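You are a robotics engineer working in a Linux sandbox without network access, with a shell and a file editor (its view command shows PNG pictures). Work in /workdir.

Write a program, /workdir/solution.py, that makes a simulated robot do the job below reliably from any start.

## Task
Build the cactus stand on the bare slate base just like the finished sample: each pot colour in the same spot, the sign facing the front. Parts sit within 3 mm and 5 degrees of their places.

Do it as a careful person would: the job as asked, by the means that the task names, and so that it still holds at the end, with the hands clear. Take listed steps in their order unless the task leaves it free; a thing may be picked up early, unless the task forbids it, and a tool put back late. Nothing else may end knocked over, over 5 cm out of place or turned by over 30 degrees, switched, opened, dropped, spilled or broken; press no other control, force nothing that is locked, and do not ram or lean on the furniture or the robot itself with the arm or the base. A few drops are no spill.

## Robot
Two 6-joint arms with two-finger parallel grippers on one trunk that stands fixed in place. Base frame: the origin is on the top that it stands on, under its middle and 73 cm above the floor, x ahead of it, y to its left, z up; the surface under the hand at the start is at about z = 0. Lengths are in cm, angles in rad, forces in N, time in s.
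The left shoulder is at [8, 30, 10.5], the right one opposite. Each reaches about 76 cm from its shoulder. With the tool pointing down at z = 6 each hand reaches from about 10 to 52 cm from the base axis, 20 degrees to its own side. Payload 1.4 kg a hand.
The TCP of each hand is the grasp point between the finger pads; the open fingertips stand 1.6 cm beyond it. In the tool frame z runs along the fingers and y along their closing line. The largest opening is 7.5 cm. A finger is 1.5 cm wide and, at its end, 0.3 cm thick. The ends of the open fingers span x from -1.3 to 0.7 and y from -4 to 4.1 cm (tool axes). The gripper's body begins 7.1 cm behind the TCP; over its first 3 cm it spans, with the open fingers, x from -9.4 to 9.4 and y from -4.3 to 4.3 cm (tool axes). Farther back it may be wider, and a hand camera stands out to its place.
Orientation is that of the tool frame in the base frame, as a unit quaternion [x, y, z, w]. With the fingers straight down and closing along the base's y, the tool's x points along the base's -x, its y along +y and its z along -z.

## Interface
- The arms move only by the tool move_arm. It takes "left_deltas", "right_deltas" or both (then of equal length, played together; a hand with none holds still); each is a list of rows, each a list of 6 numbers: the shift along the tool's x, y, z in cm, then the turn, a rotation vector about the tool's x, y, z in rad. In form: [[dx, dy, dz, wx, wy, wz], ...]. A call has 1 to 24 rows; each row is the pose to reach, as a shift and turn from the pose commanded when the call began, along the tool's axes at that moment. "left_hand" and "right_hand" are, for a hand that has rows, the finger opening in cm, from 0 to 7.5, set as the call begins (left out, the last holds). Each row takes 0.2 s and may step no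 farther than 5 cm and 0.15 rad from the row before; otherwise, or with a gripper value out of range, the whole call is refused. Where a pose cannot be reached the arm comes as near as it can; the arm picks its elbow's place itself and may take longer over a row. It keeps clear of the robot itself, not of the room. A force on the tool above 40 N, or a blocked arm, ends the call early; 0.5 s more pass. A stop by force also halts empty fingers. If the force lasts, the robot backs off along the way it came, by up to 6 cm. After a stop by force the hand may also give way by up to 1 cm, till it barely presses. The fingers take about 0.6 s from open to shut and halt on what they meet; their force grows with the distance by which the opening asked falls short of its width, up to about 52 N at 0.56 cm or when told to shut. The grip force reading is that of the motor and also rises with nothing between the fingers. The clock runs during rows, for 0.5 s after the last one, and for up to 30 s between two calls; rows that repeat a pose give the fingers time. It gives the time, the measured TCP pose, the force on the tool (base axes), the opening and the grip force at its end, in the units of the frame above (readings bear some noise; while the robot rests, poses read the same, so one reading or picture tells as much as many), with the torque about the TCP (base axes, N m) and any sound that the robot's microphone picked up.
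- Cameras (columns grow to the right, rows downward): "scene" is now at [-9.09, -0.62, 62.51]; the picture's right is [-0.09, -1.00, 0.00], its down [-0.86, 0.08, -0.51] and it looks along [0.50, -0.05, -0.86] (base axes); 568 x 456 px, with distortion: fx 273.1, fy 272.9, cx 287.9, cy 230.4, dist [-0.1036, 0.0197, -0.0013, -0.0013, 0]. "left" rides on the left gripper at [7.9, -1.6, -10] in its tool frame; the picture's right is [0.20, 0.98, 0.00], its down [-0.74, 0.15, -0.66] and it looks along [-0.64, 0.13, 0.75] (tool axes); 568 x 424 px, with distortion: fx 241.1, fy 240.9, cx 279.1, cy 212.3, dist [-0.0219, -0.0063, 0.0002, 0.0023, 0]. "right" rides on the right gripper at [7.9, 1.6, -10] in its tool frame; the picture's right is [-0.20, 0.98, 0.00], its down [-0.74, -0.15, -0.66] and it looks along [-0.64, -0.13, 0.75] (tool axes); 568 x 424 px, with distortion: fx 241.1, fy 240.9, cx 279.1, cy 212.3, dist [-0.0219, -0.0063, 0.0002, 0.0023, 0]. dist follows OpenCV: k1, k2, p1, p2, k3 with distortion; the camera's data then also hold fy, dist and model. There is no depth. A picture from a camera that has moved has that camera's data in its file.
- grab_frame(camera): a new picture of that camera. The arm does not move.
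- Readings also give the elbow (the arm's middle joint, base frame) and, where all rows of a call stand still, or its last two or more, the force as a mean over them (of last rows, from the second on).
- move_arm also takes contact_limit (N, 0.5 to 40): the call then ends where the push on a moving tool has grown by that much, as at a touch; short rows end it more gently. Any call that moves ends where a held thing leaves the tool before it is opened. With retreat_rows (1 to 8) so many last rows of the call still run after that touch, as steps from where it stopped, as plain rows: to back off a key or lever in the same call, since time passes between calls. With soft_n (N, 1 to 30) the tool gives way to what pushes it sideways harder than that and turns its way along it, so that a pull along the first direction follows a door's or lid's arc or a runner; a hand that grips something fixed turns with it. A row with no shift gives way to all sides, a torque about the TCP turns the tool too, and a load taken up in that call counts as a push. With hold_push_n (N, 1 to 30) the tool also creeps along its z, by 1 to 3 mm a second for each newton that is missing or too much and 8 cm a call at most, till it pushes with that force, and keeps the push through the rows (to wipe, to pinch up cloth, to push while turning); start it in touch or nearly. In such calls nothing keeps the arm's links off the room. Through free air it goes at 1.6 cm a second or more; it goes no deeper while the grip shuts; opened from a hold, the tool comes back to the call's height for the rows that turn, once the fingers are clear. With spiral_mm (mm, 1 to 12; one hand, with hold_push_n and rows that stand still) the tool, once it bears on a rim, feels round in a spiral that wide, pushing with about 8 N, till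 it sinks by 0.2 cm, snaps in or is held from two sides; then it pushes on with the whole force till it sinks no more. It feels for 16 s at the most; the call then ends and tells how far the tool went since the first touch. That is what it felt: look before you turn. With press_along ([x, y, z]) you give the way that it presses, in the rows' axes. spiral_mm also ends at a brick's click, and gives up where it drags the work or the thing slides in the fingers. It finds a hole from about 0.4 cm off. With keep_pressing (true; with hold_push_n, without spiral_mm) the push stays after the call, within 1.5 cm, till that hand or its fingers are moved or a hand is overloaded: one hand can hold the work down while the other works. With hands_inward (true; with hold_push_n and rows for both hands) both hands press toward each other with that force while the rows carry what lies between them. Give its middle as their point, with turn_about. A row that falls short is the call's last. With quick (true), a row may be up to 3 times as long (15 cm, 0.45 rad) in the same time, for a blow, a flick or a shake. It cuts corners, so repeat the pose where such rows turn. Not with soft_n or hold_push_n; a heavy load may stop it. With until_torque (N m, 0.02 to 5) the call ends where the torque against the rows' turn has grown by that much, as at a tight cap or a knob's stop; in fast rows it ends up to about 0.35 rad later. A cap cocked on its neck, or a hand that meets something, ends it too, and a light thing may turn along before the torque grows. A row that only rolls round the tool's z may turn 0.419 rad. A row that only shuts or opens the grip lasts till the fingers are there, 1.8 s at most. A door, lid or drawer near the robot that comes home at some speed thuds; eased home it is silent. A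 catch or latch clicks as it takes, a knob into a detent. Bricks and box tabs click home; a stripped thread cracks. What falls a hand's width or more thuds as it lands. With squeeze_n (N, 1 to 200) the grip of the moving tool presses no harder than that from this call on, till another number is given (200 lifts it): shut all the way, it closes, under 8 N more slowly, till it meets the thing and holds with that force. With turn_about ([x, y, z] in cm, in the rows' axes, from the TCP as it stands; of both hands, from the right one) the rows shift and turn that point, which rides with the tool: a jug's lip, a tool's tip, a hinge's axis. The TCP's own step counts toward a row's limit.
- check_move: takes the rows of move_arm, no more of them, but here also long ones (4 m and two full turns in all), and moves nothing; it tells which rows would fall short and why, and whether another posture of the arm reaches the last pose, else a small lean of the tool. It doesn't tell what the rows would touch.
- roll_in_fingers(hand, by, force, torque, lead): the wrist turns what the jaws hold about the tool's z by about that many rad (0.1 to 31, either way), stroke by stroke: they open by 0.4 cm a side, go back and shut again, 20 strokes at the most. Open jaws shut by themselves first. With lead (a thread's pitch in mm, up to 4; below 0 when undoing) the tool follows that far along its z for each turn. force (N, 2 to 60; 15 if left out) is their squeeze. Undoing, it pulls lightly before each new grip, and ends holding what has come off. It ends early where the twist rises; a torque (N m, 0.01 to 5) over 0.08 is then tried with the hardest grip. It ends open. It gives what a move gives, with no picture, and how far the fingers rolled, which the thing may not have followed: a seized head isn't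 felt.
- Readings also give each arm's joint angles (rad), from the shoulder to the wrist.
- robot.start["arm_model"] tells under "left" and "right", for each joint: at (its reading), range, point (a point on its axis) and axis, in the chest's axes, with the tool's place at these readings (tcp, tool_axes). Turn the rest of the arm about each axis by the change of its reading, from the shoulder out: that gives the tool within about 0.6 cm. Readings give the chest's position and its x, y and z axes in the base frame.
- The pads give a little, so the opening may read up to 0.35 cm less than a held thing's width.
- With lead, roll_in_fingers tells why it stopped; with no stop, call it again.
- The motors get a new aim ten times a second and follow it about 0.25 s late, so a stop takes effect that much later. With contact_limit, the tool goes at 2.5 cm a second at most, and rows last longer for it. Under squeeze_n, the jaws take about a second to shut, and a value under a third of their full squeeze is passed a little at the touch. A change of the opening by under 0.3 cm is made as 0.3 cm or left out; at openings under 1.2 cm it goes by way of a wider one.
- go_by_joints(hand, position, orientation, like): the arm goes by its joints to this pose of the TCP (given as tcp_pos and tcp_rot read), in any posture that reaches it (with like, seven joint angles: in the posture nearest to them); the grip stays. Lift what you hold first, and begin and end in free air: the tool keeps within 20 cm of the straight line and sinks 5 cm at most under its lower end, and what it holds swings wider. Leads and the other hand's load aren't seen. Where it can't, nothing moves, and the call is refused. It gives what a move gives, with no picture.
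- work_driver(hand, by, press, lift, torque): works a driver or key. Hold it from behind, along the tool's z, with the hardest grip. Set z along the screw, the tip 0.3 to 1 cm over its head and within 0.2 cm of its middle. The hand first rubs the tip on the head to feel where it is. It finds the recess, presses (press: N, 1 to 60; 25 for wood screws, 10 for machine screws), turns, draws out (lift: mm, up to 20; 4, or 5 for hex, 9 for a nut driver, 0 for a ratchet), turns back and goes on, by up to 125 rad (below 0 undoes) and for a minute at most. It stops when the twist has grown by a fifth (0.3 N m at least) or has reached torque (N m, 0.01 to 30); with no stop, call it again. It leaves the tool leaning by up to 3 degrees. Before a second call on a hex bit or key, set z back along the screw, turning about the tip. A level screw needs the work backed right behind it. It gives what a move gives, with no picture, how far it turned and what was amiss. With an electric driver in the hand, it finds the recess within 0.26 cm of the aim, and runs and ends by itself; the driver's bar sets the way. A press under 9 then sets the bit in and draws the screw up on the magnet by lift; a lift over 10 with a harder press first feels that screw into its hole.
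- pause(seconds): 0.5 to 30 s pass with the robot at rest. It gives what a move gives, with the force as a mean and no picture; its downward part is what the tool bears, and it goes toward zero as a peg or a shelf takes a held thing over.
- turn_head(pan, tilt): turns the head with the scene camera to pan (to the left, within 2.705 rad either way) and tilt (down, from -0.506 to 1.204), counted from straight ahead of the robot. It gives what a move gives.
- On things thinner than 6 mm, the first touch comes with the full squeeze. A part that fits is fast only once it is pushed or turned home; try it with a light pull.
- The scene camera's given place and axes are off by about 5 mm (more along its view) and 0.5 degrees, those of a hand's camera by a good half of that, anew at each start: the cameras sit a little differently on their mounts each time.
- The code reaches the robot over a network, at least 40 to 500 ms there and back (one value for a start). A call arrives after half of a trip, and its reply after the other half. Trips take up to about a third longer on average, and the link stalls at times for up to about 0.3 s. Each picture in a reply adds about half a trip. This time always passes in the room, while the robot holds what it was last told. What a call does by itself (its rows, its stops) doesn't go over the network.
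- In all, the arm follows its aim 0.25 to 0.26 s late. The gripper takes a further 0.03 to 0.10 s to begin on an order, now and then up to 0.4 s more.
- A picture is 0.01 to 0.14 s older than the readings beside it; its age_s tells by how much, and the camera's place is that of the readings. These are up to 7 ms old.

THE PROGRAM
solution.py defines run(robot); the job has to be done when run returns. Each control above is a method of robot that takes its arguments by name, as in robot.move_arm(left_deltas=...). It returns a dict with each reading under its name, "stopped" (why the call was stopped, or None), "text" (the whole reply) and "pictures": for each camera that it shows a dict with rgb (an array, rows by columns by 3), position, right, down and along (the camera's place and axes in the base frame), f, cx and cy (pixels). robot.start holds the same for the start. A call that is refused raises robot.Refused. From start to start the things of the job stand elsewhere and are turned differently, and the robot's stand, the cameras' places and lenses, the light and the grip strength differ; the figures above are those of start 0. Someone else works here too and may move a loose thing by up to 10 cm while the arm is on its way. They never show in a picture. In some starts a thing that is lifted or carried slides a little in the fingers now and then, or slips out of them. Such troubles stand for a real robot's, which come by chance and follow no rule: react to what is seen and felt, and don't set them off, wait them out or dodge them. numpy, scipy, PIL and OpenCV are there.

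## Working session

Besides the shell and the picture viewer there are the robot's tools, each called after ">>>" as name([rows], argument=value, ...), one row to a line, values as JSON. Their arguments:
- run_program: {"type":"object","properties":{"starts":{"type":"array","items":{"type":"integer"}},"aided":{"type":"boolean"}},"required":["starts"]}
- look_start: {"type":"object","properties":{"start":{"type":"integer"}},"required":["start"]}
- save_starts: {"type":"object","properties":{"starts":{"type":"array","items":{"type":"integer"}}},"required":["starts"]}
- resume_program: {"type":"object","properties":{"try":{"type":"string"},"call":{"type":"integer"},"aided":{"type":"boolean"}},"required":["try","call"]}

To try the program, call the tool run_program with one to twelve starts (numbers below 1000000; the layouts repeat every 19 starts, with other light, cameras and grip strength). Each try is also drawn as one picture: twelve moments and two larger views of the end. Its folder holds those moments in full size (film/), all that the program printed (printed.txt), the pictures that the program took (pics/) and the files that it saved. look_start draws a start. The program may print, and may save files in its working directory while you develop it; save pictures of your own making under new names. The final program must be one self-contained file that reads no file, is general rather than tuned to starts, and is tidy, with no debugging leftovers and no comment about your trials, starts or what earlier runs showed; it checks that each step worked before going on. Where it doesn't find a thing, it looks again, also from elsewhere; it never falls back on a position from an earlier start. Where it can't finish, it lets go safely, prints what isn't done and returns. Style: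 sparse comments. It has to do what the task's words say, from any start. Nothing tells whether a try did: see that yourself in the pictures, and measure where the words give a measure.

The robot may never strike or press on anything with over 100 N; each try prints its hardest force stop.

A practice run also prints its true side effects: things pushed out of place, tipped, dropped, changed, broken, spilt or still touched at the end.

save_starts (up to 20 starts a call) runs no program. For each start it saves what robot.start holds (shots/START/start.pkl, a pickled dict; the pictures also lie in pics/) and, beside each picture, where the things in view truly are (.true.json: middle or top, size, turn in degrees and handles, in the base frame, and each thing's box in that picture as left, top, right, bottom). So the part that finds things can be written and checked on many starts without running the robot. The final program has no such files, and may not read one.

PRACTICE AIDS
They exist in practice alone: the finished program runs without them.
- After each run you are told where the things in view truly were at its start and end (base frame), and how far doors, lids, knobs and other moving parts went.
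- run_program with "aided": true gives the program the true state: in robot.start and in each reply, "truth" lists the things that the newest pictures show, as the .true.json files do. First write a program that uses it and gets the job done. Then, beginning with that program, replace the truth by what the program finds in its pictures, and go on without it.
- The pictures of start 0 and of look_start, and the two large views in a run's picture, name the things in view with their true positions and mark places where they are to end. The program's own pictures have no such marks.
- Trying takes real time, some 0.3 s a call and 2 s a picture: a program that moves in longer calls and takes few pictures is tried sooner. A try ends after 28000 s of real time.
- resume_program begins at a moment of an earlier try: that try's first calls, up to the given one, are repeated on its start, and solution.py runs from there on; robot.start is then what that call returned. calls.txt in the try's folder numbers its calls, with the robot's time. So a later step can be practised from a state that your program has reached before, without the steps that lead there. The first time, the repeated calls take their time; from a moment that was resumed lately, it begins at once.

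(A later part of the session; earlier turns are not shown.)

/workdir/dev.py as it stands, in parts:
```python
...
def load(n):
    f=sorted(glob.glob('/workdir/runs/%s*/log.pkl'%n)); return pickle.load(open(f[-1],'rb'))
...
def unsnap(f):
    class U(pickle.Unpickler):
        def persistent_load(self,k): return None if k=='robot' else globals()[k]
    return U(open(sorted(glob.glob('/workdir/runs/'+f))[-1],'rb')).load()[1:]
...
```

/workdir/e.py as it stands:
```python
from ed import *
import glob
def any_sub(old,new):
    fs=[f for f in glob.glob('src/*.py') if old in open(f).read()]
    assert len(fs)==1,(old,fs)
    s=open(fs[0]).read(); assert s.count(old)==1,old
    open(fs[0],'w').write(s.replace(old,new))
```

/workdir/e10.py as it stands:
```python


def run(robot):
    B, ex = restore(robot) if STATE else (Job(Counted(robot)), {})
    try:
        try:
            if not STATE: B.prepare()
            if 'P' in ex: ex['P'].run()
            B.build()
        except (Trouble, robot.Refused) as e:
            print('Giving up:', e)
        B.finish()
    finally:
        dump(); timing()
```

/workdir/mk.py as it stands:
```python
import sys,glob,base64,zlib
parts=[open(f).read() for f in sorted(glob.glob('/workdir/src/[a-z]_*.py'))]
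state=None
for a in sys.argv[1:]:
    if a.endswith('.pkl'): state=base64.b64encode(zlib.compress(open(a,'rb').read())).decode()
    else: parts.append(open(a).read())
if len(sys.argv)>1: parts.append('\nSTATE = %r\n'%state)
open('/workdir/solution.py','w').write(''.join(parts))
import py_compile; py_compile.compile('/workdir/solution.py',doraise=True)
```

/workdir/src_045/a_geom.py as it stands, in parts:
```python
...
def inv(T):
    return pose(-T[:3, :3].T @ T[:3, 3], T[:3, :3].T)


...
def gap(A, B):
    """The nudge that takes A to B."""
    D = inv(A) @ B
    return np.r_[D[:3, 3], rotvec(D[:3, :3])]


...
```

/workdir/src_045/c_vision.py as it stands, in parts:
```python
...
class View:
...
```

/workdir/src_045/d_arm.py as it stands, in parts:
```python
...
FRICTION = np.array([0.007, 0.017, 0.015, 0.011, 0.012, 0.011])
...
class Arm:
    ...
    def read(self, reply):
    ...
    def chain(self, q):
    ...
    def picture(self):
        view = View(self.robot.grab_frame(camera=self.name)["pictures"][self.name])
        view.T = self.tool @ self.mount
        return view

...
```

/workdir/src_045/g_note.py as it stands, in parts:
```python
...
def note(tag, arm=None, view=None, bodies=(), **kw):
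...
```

```bash
cd /workdir && cat > t86.py <<'E'
from dev import *
from multiprocessing import Pool
def one(d):
    L=pickle.load(open(d+'/log.pkl','rb'))
    job,_=unsnap(d[5:]+'/snap_*panel_1.pkl')
    arms={a.name:a for a in (job.arms.values() if isinstance(job.arms,dict) else job.arms)}
    D={'left':[],'right':[]}; M={}
    for i,r in enumerate(L):
        if 'cam' in r and r['arm'] and not r['tag'].startswith(('survey',)):
            a=arms[r['arm']]; D[r['arm']].append((i,r,inv(a.chain(r['motor'])[0])@r['cam'][3]))
    for n,X in D.items():
        g=np.array([gap(X[0][2],x[2]) for x in X]); g=g-np.median(g,0)
        for (i,r,_),e in zip(X,g): M[i]=(np.linalg.norm(e[:3]),np.linalg.norm(e[3:])*57)
    out=[]
    for i,r in enumerate(L[:-2]):
        if r['tag'].startswith('plan') and L[i+1]['tag'].startswith('part') and L[i+2]['tag'].startswith('part'):
            a,b=L[i+1],L[i+2]
            out.append((d[5:],i+1,a['tag'],*M[i+1],np.abs((a['aim']-a['motor'])/FRICTION).max(),np.linalg.norm(b['kw']['d'][:3]),a['kw']['score'],b['kw']['score']))
    return out
if __name__=='__main__':
    with Pool(2) as p: A=sum(p.map(one,sorted(glob.glob('runs/04[356]_start*'))),[])
    X=np.array([a[3:] for a in A]); print(len(X))
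    for lo,hi in ((0,.2),(.2,.4),(.4,.7),(.7,1),(1,9)):
        s=(X[:,1]>=lo)&(X[:,1]<hi); print('turn',lo,hi,s.sum(),np.percentile(X[s,3],[50,90,100]).round(2),X[s,4].mean().round(2))
    for lo,hi in ((0,1.5),(1.5,2),(2,3),(3,4),(4,99)):
        s=(X[:,2]>=lo)&(X[:,2]<hi); print('lag',lo,hi,s.sum(),np.percentile(X[s,3],[50,90,100]).round(2),X[s,4].mean().round(2))
    for a in A:
        if a[6]>.55 or a[5]>3.5: print(*[round(x,2) if isinstance(x,float) else x for x in a])
E
python t86.py
```

```text
442
turn 0 0.2 100 [0.13 0.28 0.83] 0.86
turn 0.2 0.4 123 [0.14 0.25 0.73] 0.86
turn 0.4 0.7 180 [0.14 0.27 0.74] 0.87
turn 0.7 1 25 [0.23 0.45 0.72] 0.79
turn 1 9 14 [0.44 0.71 1.02] 0.72
lag 0 1.5 68 [0.14 0.24 0.43] 0.87
lag 1.5 2 130 [0.15 0.3  0.66] 0.86
lag 2 3 218 [0.13 0.27 0.72] 0.86
lag 3 4 18 [0.22 0.55 0.83] 0.81
lag 4 99 8 [0.47 0.82 1.02] 0.67
043_start205 66 part panel 13 0.24 1.06 2.65 0.72 0.77 0.6
043_start205 189 part pot 9 0.16 0.36 4.35 0.24 0.71 0.83
043_start208 66 part panel 12 0.24 0.73 4.49 0.72 0.62 0.86
043_start209 104 part board 1 0.09 0.17 2.36 0.56 0.83 0.97
043_start210 194 part pot 4 0.08 0.12 11.65 0.19 0.76 0.8
043_start214 67 part panel 12 0.42 1.67 4.6 0.7 0.62 0.78
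043_start214 192 part pot 7 0.49 1.44 3.54 0.18 0.78 0.58
043_start215 323 part pot 4 0.23 0.56 2.13 0.62 0.76 0.85
045_start218 66 part panel 15 0.34 0.07 3.39 0.83 0.57 0.66
045_start222 105 part board 3 0.21 0.34 9.71 0.73 0.91 0.91
045_start224 114 part panel 13 0.52 1.77 3.84 0.46 0.8 0.72
045_start227 79 part panel 12 0.75 2.87 4.6 1.02 0.53 0.84
046_start230 68 part panel 13 0.14 0.36 3.7 0.17 0.79 0.87
046_start233 67 part panel 12 0.16 0.48 3.24 0.74 0.7 0.62
046_start233 135 part board 3 0.19 0.47 1.98 0.66 0.96 0.35
046_start235 66 part panel 13 0.19 0.49 4.3 0.11 0.74 0.86
046_start237 67 part panel 12 0.32 1.19 4.14 0.11 0.47 0.12
046_start237 280 part pot 4 0.03 0.15 3.61 0.15 0.87 0.87
046_start239 349 part pot 8 0.36 1.11 2.78 0.63 0.74 0.78
```

```bash
cd /workdir && grep -n "pause\|\.picture()" src/*.py; sed -n 70,156p src/k_job.py
```

```text
src/h_bench.py:111:            view = arm.picture()
src/i_survey.py:51:                yield arm.picture(), [arm.fingers()]
src/i_survey.py:170:            view, before = arm.picture(), sample.T
src/i_survey.py:204:        view = arm.picture()
src/j_place.py:35:        view = arm.picture()
src/j_place.py:36:        if not job.watch_stand(arm, doubt, view) and not job.watch_stand(arm, 1.0, arm.picture()):
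src/j_place.py:49:            self.doubt = 0.0 if self.helped and job.watch_aside(arm, 1.0, arm.picture()) else 1.0
src/k_job.py:159:        view = arm.picture()
src/k_job.py:227:        self.watch_load(arm, arm.picture())
src/k_job.py:298:        view, hiders = helper.picture(), [helper.fingers(), arm.as_body()]
src/k_job.py:325:        self.watch_load(arm, arm.picture())
src/k_job.py:414:        view, good = arm.picture(), []
def backed(T, span, back=1.0):
    """The tool's pose drawn up and back by span."""
    return shifted(T, span * unit(EZ - back * (T[:3, 2] - T[2, 2] * EZ) / (1 - T[2, 2])))


class Job(Survey):
    def __init__(self, robot):
        super().__init__(robot)
        self.failed, self.attempt, self.workplace = [], None, None

    def seat(self, place):
        """Where the part for this place belongs, by the parts that bear it."""
        what, *at = place
        if what == "panel":
            return nudge(self.base.T, [SLOT_X, at[0] * SLOT_Y, BASE_TOP, 0, 0, 0])
        if what == "pot":
            board = self.built["board", at[0]].T
            side = at[1] * np.sign(board[:3, 1] @ self.base.T[:3, 1])
            return pose(apply(board, (0, side * POCKET_Y, BOARD_TOP - POCKET)), self.base.T[:3, :3])
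        x, z, up = (STEP_X[at[0]], STEP_Z[at[0]], TAB) if what == "board" else \
            (POST_X, POST_Z - FORK - NOTCH, FORK + NOTCH)
        left, right = (apply(self.built["panel", side].T, (x, 0, z + up)) for side in (1, -1))
        upright = self.base.T[:3, 2]
        ahead = unit(np.cross(left - right, upright))
        return pose((left + right) / 2 - up * upright, frame(ahead, np.cross(upright, ahead), upright))

    def stance(self, arm, goal, part, opening):
        """Cost of taking or leaving a part with the tool at goal; infinite if it can't be done."""
        kind, q, worst = KINDS[part.shape], None, 9
        cost = 0.02 * max(0, np.linalg.norm(goal[:2, 3] - arm.points[0, :2]) - 35)
        for T in (T for a, T in self.failed if a is arm):
            cost += 3 * np.exp(-np.sum((gap(goal, T) * [1, 1, 1, 6, 6, 6]) ** 2) / 8)
        for rise in (0, kind.lift):
            q, off = arm.solve(shifted(goal, rise * EZ), q)
            own = own_room(arm, q, opening)
            if off > 0.05 or own < 0.05:
                return np.inf
            spare = np.minimum(q - arm.limits[:, 0], arm.limits[:, 1] - q)
            cost += 1.5 * (np.maximum(0, 1 - spare / 0.15) ** 2).sum() + 2 * max(0, 1 - q[2] / 0.8)
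            cost += max(0, 1 - own / 2.5) ** 2 + 4 * max(0, 1 - own) ** 2
            worst = min(worst, distance(arm_points(arm, q, opening, None), self.obstacles(part)))
        return np.inf if worst < 0.15 else cost + 4 * max(0, 1 - worst / kind.room) ** 2

    def stand_off(self, arm, goal, span, opening):
        """Joint angles that put the hand about span away from a pose, with room round it."""
        found = []
        for rank, (part, back) in enumerate(itertools.product((1, 0.7, 0.45), (1, 0, -0.6))):
            q, off = arm.solve(backed(goal, part * span, back))
            if off < 0.25 * span:
                room = clearance(arm, q, self.obstacles(), opening)
                found.append((min(room, 0.1 * span) - 0.02 * rank, q))
        room, q = max(found, key=lambda f: f[0], default=(-1, None))
        if room < -0.1:
            raise Blocked(f"no room for the {arm.name} hand")
        return q

    def free(self, part, T, room):
        """Whether a part would have so much room round it at a pose."""
        return distance(np.pad(apply(T, load_points(part.shape)), ((0, 0), (0, 1))), self.obstacles(part)) > room

    def plan(self, part, start, seat, limit=np.inf):
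        """The best way to bring a part from one pose to another; None if each costs more than limit."""
        def cheapest(T, turns, price, budget, skew=np.eye(4)):
            found = (np.inf, 0)
            for turn in sorted(turns, key=abs):
                at = T @ flat_pose(0, 0, turn) @ skew
                if price * abs(turn) < min(budget, found[0]) and (skew[0, 1] == 0 or self.free(part, at, 0.8)):
                    found = min(found, (self.stance(arm, at @ grasp, part, opening) + price * abs(turn), turn))
            return found

        best, pot = None, part.shape is POT
        for (cost, grasp, opening, skew), arm in itertools.product(KINDS[part.shape].grasps(), self.arms):
            if pot:
                away = start[:3, 3] - arm.points[0]
                start = flat_pose(*start[:2, 3], np.arctan2(away[1], away[0]), start[2, 3])
                cost += 4 * (seat[2, 3] > 1 and -grasp[2, 2] < np.cos(38 * DEG))
            turns = np.arange(-120, 121, 10) * DEG if pot else [0, np.pi] if part.shape is BOARD else [0]
            ends = [0] if not pot else turns[::2] if seat[2, 3] < 1 else np.arange(-30, 31, 15) * DEG
            put, turn = cheapest(seat, ends, 1.0, limit - cost)
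            if cost + put >= limit:
                continue
            take, spin = cheapest(start, turns, 0.5 * pot, limit - cost - put, skew)
            if cost + put + take < limit:
                limit = cost + put + take
                best = Plan(limit, arm, skew @ grasp, opening, start @ flat_pose(0, 0, spin), turn, skew)
        return best
```

```bash
cd /workdir && sed -n 222,530p src/k_job.py
```

```text
            raise Trouble(f"the {part.name} wasn't gripped")
        del self.things[part.name]
        arm.load = Body(part.shape, inv(arm.mount) @ kind.pinched(within), rides=True, name=part.name)
        arm.load.tint, arm.taken = part.tint, (part.T @ plan.skew, arm.load.T)
        arm.glide(shifted(arm.tool, kind.lift * EZ), 0.5)
        self.watch_load(arm, arm.picture())

    def watch_load(self, arm, view):
        """Finds the part in the fingers, as far as the hand's own camera can tell."""
        load, kind = arm.load, KINDS[arm.load.shape]
        if not kind.fills(arm.width):
            raise Trouble(f"the {load.name} has slipped out")
        before = inv(arm.mount) @ kind.pinched(arm.mount @ load.T)
        others, best = [arm.fingers()] + list(self.things.values()), (0.4, before)
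        for loose, tries, bar in ((0.1, 0, 0),) if kind.edge_on else ((1, 0, 0), (5, 5, 0.12)):
            if best[0] < 0.72:
                load.T = before.copy()
                info = kind.held(load, loose, 0.02 if load.shape is POT else 0.12 * loose)
                score = search(view, [load], others, info, False, 0.72, tries, 40)
                best = max(best, (score - bar, load.T), key=lambda b: b[0])
        load.T = best[1]
        note("load", arm, view, [load], score=best[0], loose=loose, d=gap(before, load.T) * [1, 1, 1, 57, 57, 57], n=load.shown, w=arm.width)  #DEBUG

    def frame_parts(self):
        return [self.base] + [b for b in self.built.values() if b.shape is not POT]

    def find_stand(self, view, hiders, doubt):
        """Moves the view to where it must be to show the stand so."""
        told, parts = view.T.copy(), self.frame_parts()
        others = hiders + [b for b in self.things.values() if b not in parts]
        info = spread(0.12 + 0.4 * doubt, 0.3 + 0.7 * doubt)
        score = search(view, parts, others, info, True, 0.75, 5, 32 if doubt > 0.5 else 14)
        if score > 0.55:
            for b in parts[1:]:
                b.info = spread(0.02, [0.6 if b.shape is PANEL else 0.1, 0.1, 0.15]) if b.shape is not BOARD else \
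                    spread([0.03, 0.05, 0.02], 0.2)
            fit(view, parts, others, info, (4, 3, 2), told)
            for b in parts:
                b.info = None
        self.score = score  #DEBUG
        return score > 0.55

    def watch_stand(self, arm, doubt, view):
        """Finds the stand, and the part in the hand, in one picture."""
        if arm.load:
            self.watch_load(arm, view)
        told = arm.tool @ arm.mount
        before = self.base.T  #DEBUG
        view.T = told.copy()
        found = self.find_stand(view, [arm.fingers()] + [arm.load] * bool(arm.load), doubt)
        if found:
            shift = told @ inv(view.T)
            for b in [self.base, *self.built.values()]:
                b.T = shift @ b.T
        view.T = told
        note("stand", arm, view, self.frame_parts(), score=self.score, d=gap(before, self.base.T) * [1, 1, 1, 57, 57, 57], sd=np.sqrt(np.diag(view.cov))[:3],  #DEBUG
             lean=[gap(self.base.T, b.T)[3] / DEG for b in self.frame_parts() if b.shape is PANEL])  #DEBUG
        return found

    def held(self, arm, doubt=0.0):
        """The part in the hand as a thing in the room; doubt is 1 until it has been seen from the side."""
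        load, kind = arm.load, KINDS[arm.load.shape]
        info = kind.held(load, 1 + 0.7 * doubt, 0.15 + 0.45 * doubt) if kind.edge_on else \
            kind.held(load, 0.4, 0.12 + 0.25 * doubt)
        return Body(load.shape, arm.tool @ arm.mount @ load.T, info, name=load.name)

    def agreement(self, arm, own, T):
        """How well the hand's own picture bears out a pose of its load."""
        load = Body(arm.load.shape, T, rides=True)
        load.info, others = KINDS[load.shape].held(load, 0.1, 0.02), [arm.fingers()] + list(self.things.values())
        fit(own, [load], others, None, (3, 2))
        return match(own, [load], others)

    def watch_aside(self, arm, doubt, own):
        """The other hand's camera tells how far the part is from this hand's camera."""
        helper, part = self.other(arm), self.held(arm, doubt)
        view, hiders = helper.picture(), [helper.fingers(), arm.as_body()]
        if not self.find_stand(view, hiders + [part], 1.0):
            note("aside fails", helper, view, [part] + self.frame_parts(), s2=self.score)  #DEBUG
            return False
        before, info, others = part.T, part.info, hiders + list(self.things.values())
        to_camera, edge_on, sign = inv(arm.tool @ arm.mount), KINDS[part.shape].edge_on, part.shape is SIGN
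        part.covered = 5.3 * sign
        starts, found = [(0, 0)] * edge_on + [(0, 8 if doubt else 3)], []
        for along, tries in starts + [(y, 3) for y in (1.3, -1.3, 2.6, -2.6) if doubt and sign]:
            part.T = before @ pose(along * EY)
            score = search(view, [part], others, info, False, 0.85 - 0.1 * sign, tries) + 0.05 * sign
            backing = self.agreement(arm, own, to_camera @ part.T) if edge_on else 0
            found.append((score + 0.6 * backing - 0.03 * abs(along), score, part.T))
        _, score, part.T = max(found, key=lambda f: f[0])
        note("aside", helper, view, [part] + self.frame_parts(), score=score, all=[f[0] for f in found], s2=self.score, d=gap(before, part.T) * [1, 1, 1, 57, 57, 57], sd=np.sqrt(np.diag(part.cov))[:3], n=part.shown)  #DEBUG
        if score < 0.55 or part.shape is POT and (part.edges["P"][:, 2] < POT_BAND - 0.1).sum() < 15:
            return False
        arm.load.T = to_camera @ part.T
        return True

    def lower(self, arm, T):
        """Sets the part in the hand down at a pose on the table, or back into its slot."""
        def goal(rise):
            return shifted(T @ inv(arm.mount @ arm.load.T), rise * EZ)

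        kind = KINDS[arm.load.shape]
        self.travel(arm, arm.solve(goal(kind.lift + 1))[0], 1.0)
        self.watch_load(arm, arm.picture())
        if arm.line(goal(0)) is None:
            arm.load.T = arm.taken[1]
        rise, tolerance = (kind.lift, kind.put) if kind.edge_on else (0.35, (0.4, 0.4, 0.2, 1.5, 1.5, 5))
        arm.glide(goal(rise + 0.15), 0.6)
        arm.settle(goal(rise), T, tolerance, 3)
        arm.send([q + arm.bearing(T[:3, 3], 1.5) for q in arm.line(goal(0), pace=0.2) or [arm.q]])
        self.let_go(arm, T)

    def let_go(self, arm, T, place=None):
        part = self.things[arm.load.name] = Body(arm.load.shape, T, name=arm.load.name)
        part.tint = arm.load.tint
        if place:
            self.built[place] = part
        arm.send([arm.motor - 0.7 * (part.shape is POT) * arm.bearing(T[:3, 3], 0)])
        arm.grip(KINDS[part.shape].width + 1.2)
        arm.load = None
        arm.glide(backed(arm.tool, 1.0), 0.5)
        self.travel(arm, self.stand_off(arm, arm.tool, 3.0, arm.width), 0.3)

    def put_back(self, arm):
        origin, within = arm.taken
        if KINDS[arm.load.shape].edge_on:
            arm.load.T = within
        self.lower(arm, origin)

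    def relay(self, part, place):
        """Moves a part to a spot from which it can be brought to its place; false if that is no help."""
        spots = [flat_pose(x, y, yaw) for x in np.arange(18, 40, 3.0) for y in np.arange(-36, 18, 3.0)
                 for yaw in ((0,) if part.shape is POT else (0, 0.7, -0.7))]
        spots = [T for T in spots if self.workplace.find_simplex(apply(T, part.shape.corners)[:, :2]).min() >= 0 and
                 self.free(part, T, 2.5)]
        spots.sort(key=lambda T: apart(T, part.T) + apart(T, self.base.T) - T[0, 3])
        spots = (T for T in spots[:40:2] if self.plan(part, T, self.seat(place), 3))
        direct = self.plan(part, part.T, self.seat(place), 7)
        limit = direct.cost - 1 if direct else np.inf
        plans = [(self.plan(part, part.T, T, limit), T) for T in itertools.islice(spots, 3)]
        plans = sorted((p for p in plans if p[0]), key=lambda p: p[0].cost)
        if not plans:
            return False
        plan, T = plans[0]
        note(f"relay {part.name}", plan.arm, cost=plan.cost, opening=plan.opening, z=plan.grasp[:3, 2], to=T[:2, 3])  #DEBUG
        self.take(part, plan)
        self.lower(plan.arm, T @ flat_pose(0, 0, plan.turn))
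        return True

    def candidates(self, place):
        """The parts that would do for a place, in the order to try them."""
        def effort(board):
            plan = self.plan(board, board.T, self.seat(("board", 2)))
            return plan.cost if plan else 99

        if place[0] == "pot":
            return [self.pot_for(place)]
        if place[0] == "board":
            self.find("boards")
            boards = self.loose(BOARD)
            return sorted(boards, key=effort, reverse=True) if len(boards) > 1 else boards
        return sorted(self.loose(PANEL if place[0] == "panel" else SIGN), key=lambda b: -b.T[1, 3])

    def fetch(self, place):
        """Takes a part for the place; gives the arm, and the turn that the part is to have there."""
        limit = {"pot": 4.5, "board": 7}.get(place[0], np.inf)
        for attempt in range(7):
            parts = self.candidates(place)
            if not parts:
                raise Trouble(f"no {place[0]} can be found")
            try:
                if KINDS[parts[0].shape].edge_on and not parts[0].studied:
                    self.study(parts[0])
                for part in parts:
                    plan = self.plan(part, part.T, self.seat(place), limit)
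                    if plan:
                        note(f"plan {place} {part.name}", plan.arm, cost=plan.cost, lean=np.arccos(-plan.grasp[2, 2]) / DEG, turn=plan.turn / DEG, skew=yaw_of(plan.skew) / DEG)  #DEBUG
                        self.take(part, plan)
                        return plan.arm, plan.turn
                if limit == np.inf or attempt < 2 - parts[0].studied:
                    self.study(parts[0])
                elif not self.relay(parts[0], place):
                    limit = np.inf
            except Blocked:
                note("BLOCKED")  #DEBUG
                if any(arm.load for arm in self.arms):
                    raise
                self.failed.append(self.attempt)
        raise Trouble(f"no way to bring a {place[0]}")

    def seen_seated(self, arm, places, doubted):
        """Those of the places whose parts this hand's camera shows sitting in them."""
        view, good = arm.picture(), []
        for place in places if self.watch_stand(arm, 0.6, view) else ():
            part = self.built[place]
            if part.shape in (POT, SIGN):
                part.T = self.seat(place)
            seen = Body(part.shape, part.T.copy(), name=part.name)
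            others = [arm.fingers()] + [b for b in self.things.values() if b is not part]
            turns = {POT: (2, 2, 0.01), SIGN: (2, 0.2, 1)}.get(part.shape, (2, 2, 1))
            score = search(view, [seen], others, spread(0.15, turns), False, 0.75, 2, 14)
            off = gap(part.T, seen.T)
            if score > (0.67 if doubted and part.shape is POT else 0.55) and \
                    np.linalg.norm(off[:3] / [0.55, 0.55, 0.32]) < 1 and np.linalg.norm(off[3:]) < 4 * DEG:
                good.append(place)
            note("placed " + part.name, arm, view, [seen], ok=place in good, score=score, d=off * [1, 1, 1, 57, 57, 57], n=seen.shown)  #DEBUG
        return good

    def confirm(self, places, arm=None):
        """Looks, from several sides if need be, whether parts sit in their places; any that doesn't is loose again."""
        tried = []
        for looks in range(4):
            arm = arm or self.look_over([self.built[place] for place in places], (20, 25, 30), tried)
            if not arm:
                break
            good = self.seen_seated(arm, places, looks > 0)
            places, arm = [place for place in places if place not in good], None
            if not places:
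                return
        names = [self.built.pop(place).name for place in places]
        raise Trouble(f"not seen in its place: {', '.join(names)}")

    def recover(self):
        """Frees the hands after a step that failed, and looks over the table again."""
        for arm in self.arms:
            load = arm.load
            if load and not KINDS[load.shape].fills(arm.width):
                arm.load = None
                if KINDS[load.shape].edge_on:
                    self.things[load.name] = Body(load.shape, arm.taken[0], name=load.name)
            elif load and not KINDS[load.shape].edge_on:
                self.put_back(arm)
        self.survey("base")

    def fill(self, place):
        for attempt in range(8):
            try:
                if attempt:
                    self.recover()
                if place in self.built:
                    return self.confirm([place])
                arm, turn = next(((arm, 0) for arm in self.arms if arm.load), None) or self.fetch(place)
                return Placing(self, arm, place, turn).run()
            except (Trouble, self.robot.Refused) as trouble:
                note(f"TROUBLE {trouble}")  #DEBUG
                snapshot(self, "trouble")  #DEBUG
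                print(f"{describe(place)}: {trouble}")
                self.failed += [self.attempt] * bool(self.attempt)
                self.attempt = None
        raise Trouble(f"the {describe(place)} couldn't be put in its place")

    def calibrate_arms(self):
        for arm in self.arms:
            self.find("base")
            if arm not in self.calibrated:
                if not (self.calibrate(arm) and self.base_stayed()):
                    del self.things["base"]
                    raise Trouble(f"the {arm.name} hand's camera doesn't find the base where it was")
                self.calibrated.append(arm)

    def prepare(self):
        for step in (self.clear_view, lambda: self.find("base", "rack", "sample"), self.calibrate_arms,
                     lambda: self.find("holder"), self.read_sample, self.inspect_pots,
                     self.study_panels, lambda: self.study(self.things["sign"], self.things["holder"])):
            for left in (3, 2, 1, 0):
                try:
                    step()
                    break
                except (Trouble, self.robot.Refused) as trouble:
                    if not left:
                        raise
                    note(f"TROUBLE {trouble}")  #DEBUG
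                    print(f"Trying again: {trouble}")
        corners = np.vstack([apply(b.T, b.shape.corners)[:, :2] for b in self.things.values()])
        self.workplace = Delaunay(corners)

    def build(self):
        for _ in range(3):
            for place in PLACES:
                if place not in self.built:
                    snapshot(self, "_".join(map(str, place)))  #DEBUG
                    self.fill(place)
            snapshot(self, "end")  #DEBUG
            try:
                return self.confirm(POT_PLACES + [("sign",)])
            except Trouble as trouble:
                print(trouble)

    def finish(self):
        """Puts back what is still held, parks the arms and tells what isn't done."""
        for arm in sorted(self.arms, key=lambda arm: not arm.load) * 3:
            with contextlib.suppress(Trouble, self.robot.Refused):
                if arm.load and KINDS[arm.load.shape].fills(arm.width):
                    self.put_back(arm)
                self.park(arm)
        missing = [describe(place) for place in PLACES if place not in self.built]
        print(f"Not done: {', '.join(missing)}." if missing else "The stand is built.")
```

```bash
cd /workdir && cat src/j_place.py; sed -n 70,124p src/h_bench.py
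```

```text
# ---------------------------------------------------------------- putting a part in its place

# The hand's own camera can't tell how far away a pot is, so a pot that doesn't go in is tried nearer and farther.
GROPE = 0.17 * np.array([0, 0, 1, -1, 0, 2, -2, 1, 0, -1, 3, -3])


class Placing:
    def __init__(self, job, arm, place, turn):
        self.job, self.arm, self.place, self.turn = job, arm, place, turn
        self.kind = KINDS[arm.load.shape]
        self.helped, self.doubt, self.tried, self.ahead = False, 1.0, [], 0.0

    def seat(self, rise=0.0):
        return self.job.seat(self.place) @ flat_pose(0, 0, self.turn, rise) @ pose(self.ahead * EX)

    def goal(self, rise):
        """The tool's pose with the part so far above its seat."""
        return self.seat(rise) @ inv(self.arm.mount @ self.arm.load.T)

    def hover(self):
        """The tool's pose with the part above its seat and well before the next step."""
        return shifted(self.goal(0), self.job.base.T[:3, :3] @ self.kind.hover)

    def entry(self, rise=0.0):
        return self.seat(rise) @ pose(self.kind.entry)

    def error(self):
        """Where the part's leading end is, from its seat."""
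        return gap(self.entry(), self.job.held(self.arm).T @ pose(self.kind.entry))

    def look(self, doubt=0.1):
        job, arm = self.job, self.arm
        view = arm.picture()
        if not job.watch_stand(arm, doubt, view) and not job.watch_stand(arm, 1.0, arm.picture()):
            raise Trouble("the stand isn't where it was")
        if self.helped:
            self.doubt = 0.0 if job.watch_aside(arm, self.doubt, view) else 1.0

    def call_helper(self):
        """Has the other hand look on from the side, from another place each time."""
        job, arm = self.job, self.arm
        if arm.load.shape is not BOARD:
            part = job.held(arm, 1)
            shift = (self.goal(POCKET + 0.1) - arm.tool)[:3, 3] * (part.shape is POT)
            part.T = shifted(part.T, shift)
            self.helped |= job.turn_to(job.other(arm), [part, job.base], (19, 24, 30, 36), self.tried, shift=shift)
            self.doubt = 0.0 if self.helped and job.watch_aside(arm, 1.0, arm.picture()) else 1.0

    def above(self, rim, rise):
        """The pose from which the shoulder alone brings the part down onto a rim."""
        q = self.arm.solve(self.goal(rim), self.arm.q)[0]
        q[1] += rise / self.arm.levers(self.entry(rim)[:3, 3])[1]
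        return self.arm.tool_at(q)

    def tell(self, tag):  #DEBUG
        note(tag, self.arm, e=self.error() * [1, 1, 1, 57, 57, 57], f=self.arm.force)  #DEBUG

    def check_room(self):
        """A part that has shifted in the fingers may need the hand where there is no room for it."""
        arm = self.arm
        q, off = arm.solve(self.goal(0), arm.q)
        if off > 0.25 or distance(arm_points(arm, q, arm.width, None), self.job.obstacles()) < -0.15:
            raise Trouble(f"the {arm.load.name} has shifted in the fingers")

    def align(self, rim):
        arm, tolerance = self.arm, np.array(self.kind.put)
        self.check_room()
        arm.glide(self.above(rim, 0.35), 0.7)
        for _ in range(3):
            self.look()
            self.check_room()
            if self.error()[2] > rim + 1.1:
                arm.glide(shifted(arm.tool, 0.6 * EZ), 0.4)
                arm.glide(self.hover(), 0.7)
                return False
            if arm.settle(self.above(rim, 0.25), self.entry(rim), 1.3 * tolerance, 0) < 1:
                return True
            left = arm.settle(self.above(rim, 0.25), self.entry(rim), tolerance)
        return left < 4

    def tap(self, rim):
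        """Lets the part down onto a rim, ever more firmly; true if it goes past."""
        arm, point = self.arm, self.entry(rim)[:3, 3]
        q, pot = arm.motor.copy(), self.kind.shape is POT
        q[1] -= (self.error()[2] - rim + 0.15 * pot) / arm.levers(point)[1]
        for forces in [f for f in ((0, 1.5), (3, 4), (5.5, 7)) if f[1] <= self.kind.firm]:
            arm.send([q + arm.bearing(point, force) for force in forces])
            self.tell("tap")  #DEBUG
            if self.error()[2] < rim - 0.22 - (0.02 if pot else 0.025 * forces[1]):
                return True
        return False

    def press(self):
        """Pushes the part home; true if it is seen to sit there."""
        arm, kind, point = self.arm, self.kind, self.entry()[:3, 3]
        for force, slack in ((0.45 * kind.firm, 0.2), (kind.firm, min(0.4, 0.45 * kind.rims[-1]))):
            path = arm.line(self.goal(0), pace=0.3)
            if path is None:
                return False
            arm.send([q + arm.bearing(point, f) for q, f in zip(path, np.linspace(1, force, len(path)))])
            self.look()
            self.tell("press")  #DEBUG
            e = self.error()
            if e[2] + np.abs(e[3:5]) @ kind.reach < slack:
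                return True
        return False

    def rise_to(self, height):
        if self.error()[2] < height - 0.25:
            self.arm.glide(shifted(self.arm.tool, (height - self.error()[2]) * EZ), 0.4)

    def insert(self):
        rims = self.kind.rims
        for attempt, ahead in enumerate(GROPE):
            self.rise_to(rims[0] + 0.35)
            self.ahead = ahead * (self.kind.shape is POT)
            if attempt % 4 == 0:
                self.call_helper()
            if not attempt:  #DEBUG
                snapshot(self.job, "hover", P=self)  #DEBUG
            aligned = self.align(rims[0])
            self.tell("aligned")  #DEBUG
            past = aligned and self.tap(rims[0])
            if past and len(rims) > 1:
                rims = rims[1:]
            elif past and self.press():
                return
            else:
                rims = [rim for rim in self.kind.rims if self.error()[2] > rim - 0.45] or self.kind.rims[-1:]
        raise Trouble(f"the {self.arm.load.name} doesn't go in")

    def run(self):
        job, arm = self.job, self.arm
        job.attempt = (arm, self.goal(0))
        job.travel(arm, arm.solve(self.hover())[0])
        self.look(1.0)
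        try:
            self.insert()
        except Trouble:
            self.rise_to(self.kind.lift)
            raise
        job.let_go(arm, self.seat() @ pose(-self.ahead * EX), self.place)
        job.confirm([self.place], arm)
        for q in itertools.islice(fresh, 4):
            tried.append((arm, q))
            with contextlib.suppress(Blocked):
                self.travel(arm, q, 2.5, 7.5, alone=False)
                return True
        return False

    def look_over(self, subjects, spans, tried, leans=(15, 30, 45)):
        """Parks one arm and turns the other, the nearer if it can, to the subjects; gives that arm."""
        for arm in sorted(self.calibrated, key=lambda arm: np.linalg.norm(subjects[0].T[:3, 3] - arm.points[0])):
            self.park(self.other(arm))
            if self.turn_to(arm, subjects, spans, tried, leans):
                return arm
        return None

    def park(self, arm):
        if np.abs(arm.q - REST).max() > 0.2:
            self.travel(arm, REST, 2.0, alone=False)

    def clear_view(self):
        for arm in self.arms:
            back = arm.solve(pose(arm.points[0] * [1, 1, 0] + [22, 0, 15], tool_axes(0, 5 * DEG)), arm.q)[0]
            arm.follow(resample(arm, [arm.q, back, REST], 3.5, 0.11))

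    def calibrate(self, arm):
        """Learns an arm's errors from pictures of the bare base; true if enough of them showed it."""
        base, arm.errors = self.base, USUAL.copy()
        cal, centre = Calibration(arm, base.T), apply(base.T, BASE_TOP * EZ)
        away = centre - arm.points[0]
        heading, candidates = np.arctan2(away[1], away[0]), []
        for turn, lean, bend, span in itertools.product((0, -45, 45, -95, 95), (-10, 10, 30), (5, 25, 40), (19, 25)):
            axes = rot(EZ * heading) @ rot(-EY * bend * DEG) @ tool_axes(turn * DEG, lean * DEG)
            goal = looking_at(arm, centre, axes, span)
            if goal[2, 3] > 7:
                q, off = arm.solve(goal, margin=0.1)
                if off < 0.1 and clearance(arm, q, self.obstacles(), 7.5, floor=2.5) > 3:
                    candidates.append(q)
        plan, views = cal.choose(candidates, 8), []
        while plan:
            q = plan.pop(int(np.argmin([np.abs(q - arm.q).max() for q in plan])))
            self.travel(arm, q, 3.0, 7.5)
            view = arm.picture()
            if not views:
                seat_camera(arm, [view])
                view.T = arm.tool @ arm.mount
            views.append(view)
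            info = np.linalg.inv(cal.doubt(arm.q) * 1.5 + np.linalg.inv(spread(0.1, 0.3)))
            others = [arm.fingers()] + [b for b in self.things.values() if b is not base]
            score = search(view, [base], others, info, True, 0.85, 12, 24 if len(cal.shots) > 2 else 48)
            if score > 0.7:
                cal.add(inv(base.T) @ view.T, view.cov)
            note("calibrate", arm, view, [base], score=score, )  #DEBUG
            if len(views) - len(cal.shots) > 3:
                break
        return len(cal.shots) > 4
```

```bash
cd /workdir && python - <<'E'
from e import *
any_sub('''    def picture(self):
        view = View(''','''    def picture(self):
        """The hand's view, once the joints have caught up with their aims."""
        if np.any(np.abs(self.aim - self.motor) > 2.5 * FRICTION):
            lag = self.aim - self.motor  #DEBUG
            self.read(self.robot.pause(seconds=0.5))
            note("pause", self, before=100 * lag, after=100 * (self.aim - self.motor))  #DEBUG
        view = View(''')
E
cp -r src src_046; python mk.py x_dev.py e10.py; cat near.py | head -30
```

```text
import re,sys,glob,collections,numpy as np
for f in sorted(glob.glob('runs/%s*/log.txt'%sys.argv[1])):
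    txt=open(f).read(); L=txt.splitlines(); out=[]
    g=lambda l,k: float(re.search(r' %s=(-?[\d.]+)'%k,l)[1])
    cal=[g(l,'score') for l in L if ' calibrate ' in l]
    st=[g(l,'score') for l in L if re.match(r'\d+ stand ',l)]
    out.append('cal %d/%d'%(sum(c>.7 for c in cal),len(cal))); out.append('stand min %.2f (%d<.6)'%(min(st),sum(s<.6 for s in st)))
    out.append('sample %s'%[g(l,'score') for l in L if re.match(r'\d+ sample ',l)])
    out.append('surveys %d'%sum(' survey ' in l for l in L))
    bad=[(l.split()[2]+l.split()[3][:2],g(l,'score')) for l in L if ' placed ' in l and 'ok=0' in l]
    if bad: out.append('unseen %s'%bad)
    low=[(l.split()[2],g(l,'score')) for l in L if re.match(r'\d+ part ',l) and g(l,'score')<0.55]
    if low: out.append('lowpart %s'%low)
    n=collections.Counter(); cur=None
    for l in L:
        m=re.search(r'snapshot \d+ (panel\S*|board\S*|pot\S*|sign)',l)
        if m: cur=m[1]
        if ' aligned ' in l: n[cur]+=1
    many={k:v for k,v in n.items() if v>(3 if k=='sign' else 2)}
    if many: out.append('tries %s'%many)
    print(f[5:17],*out)
```

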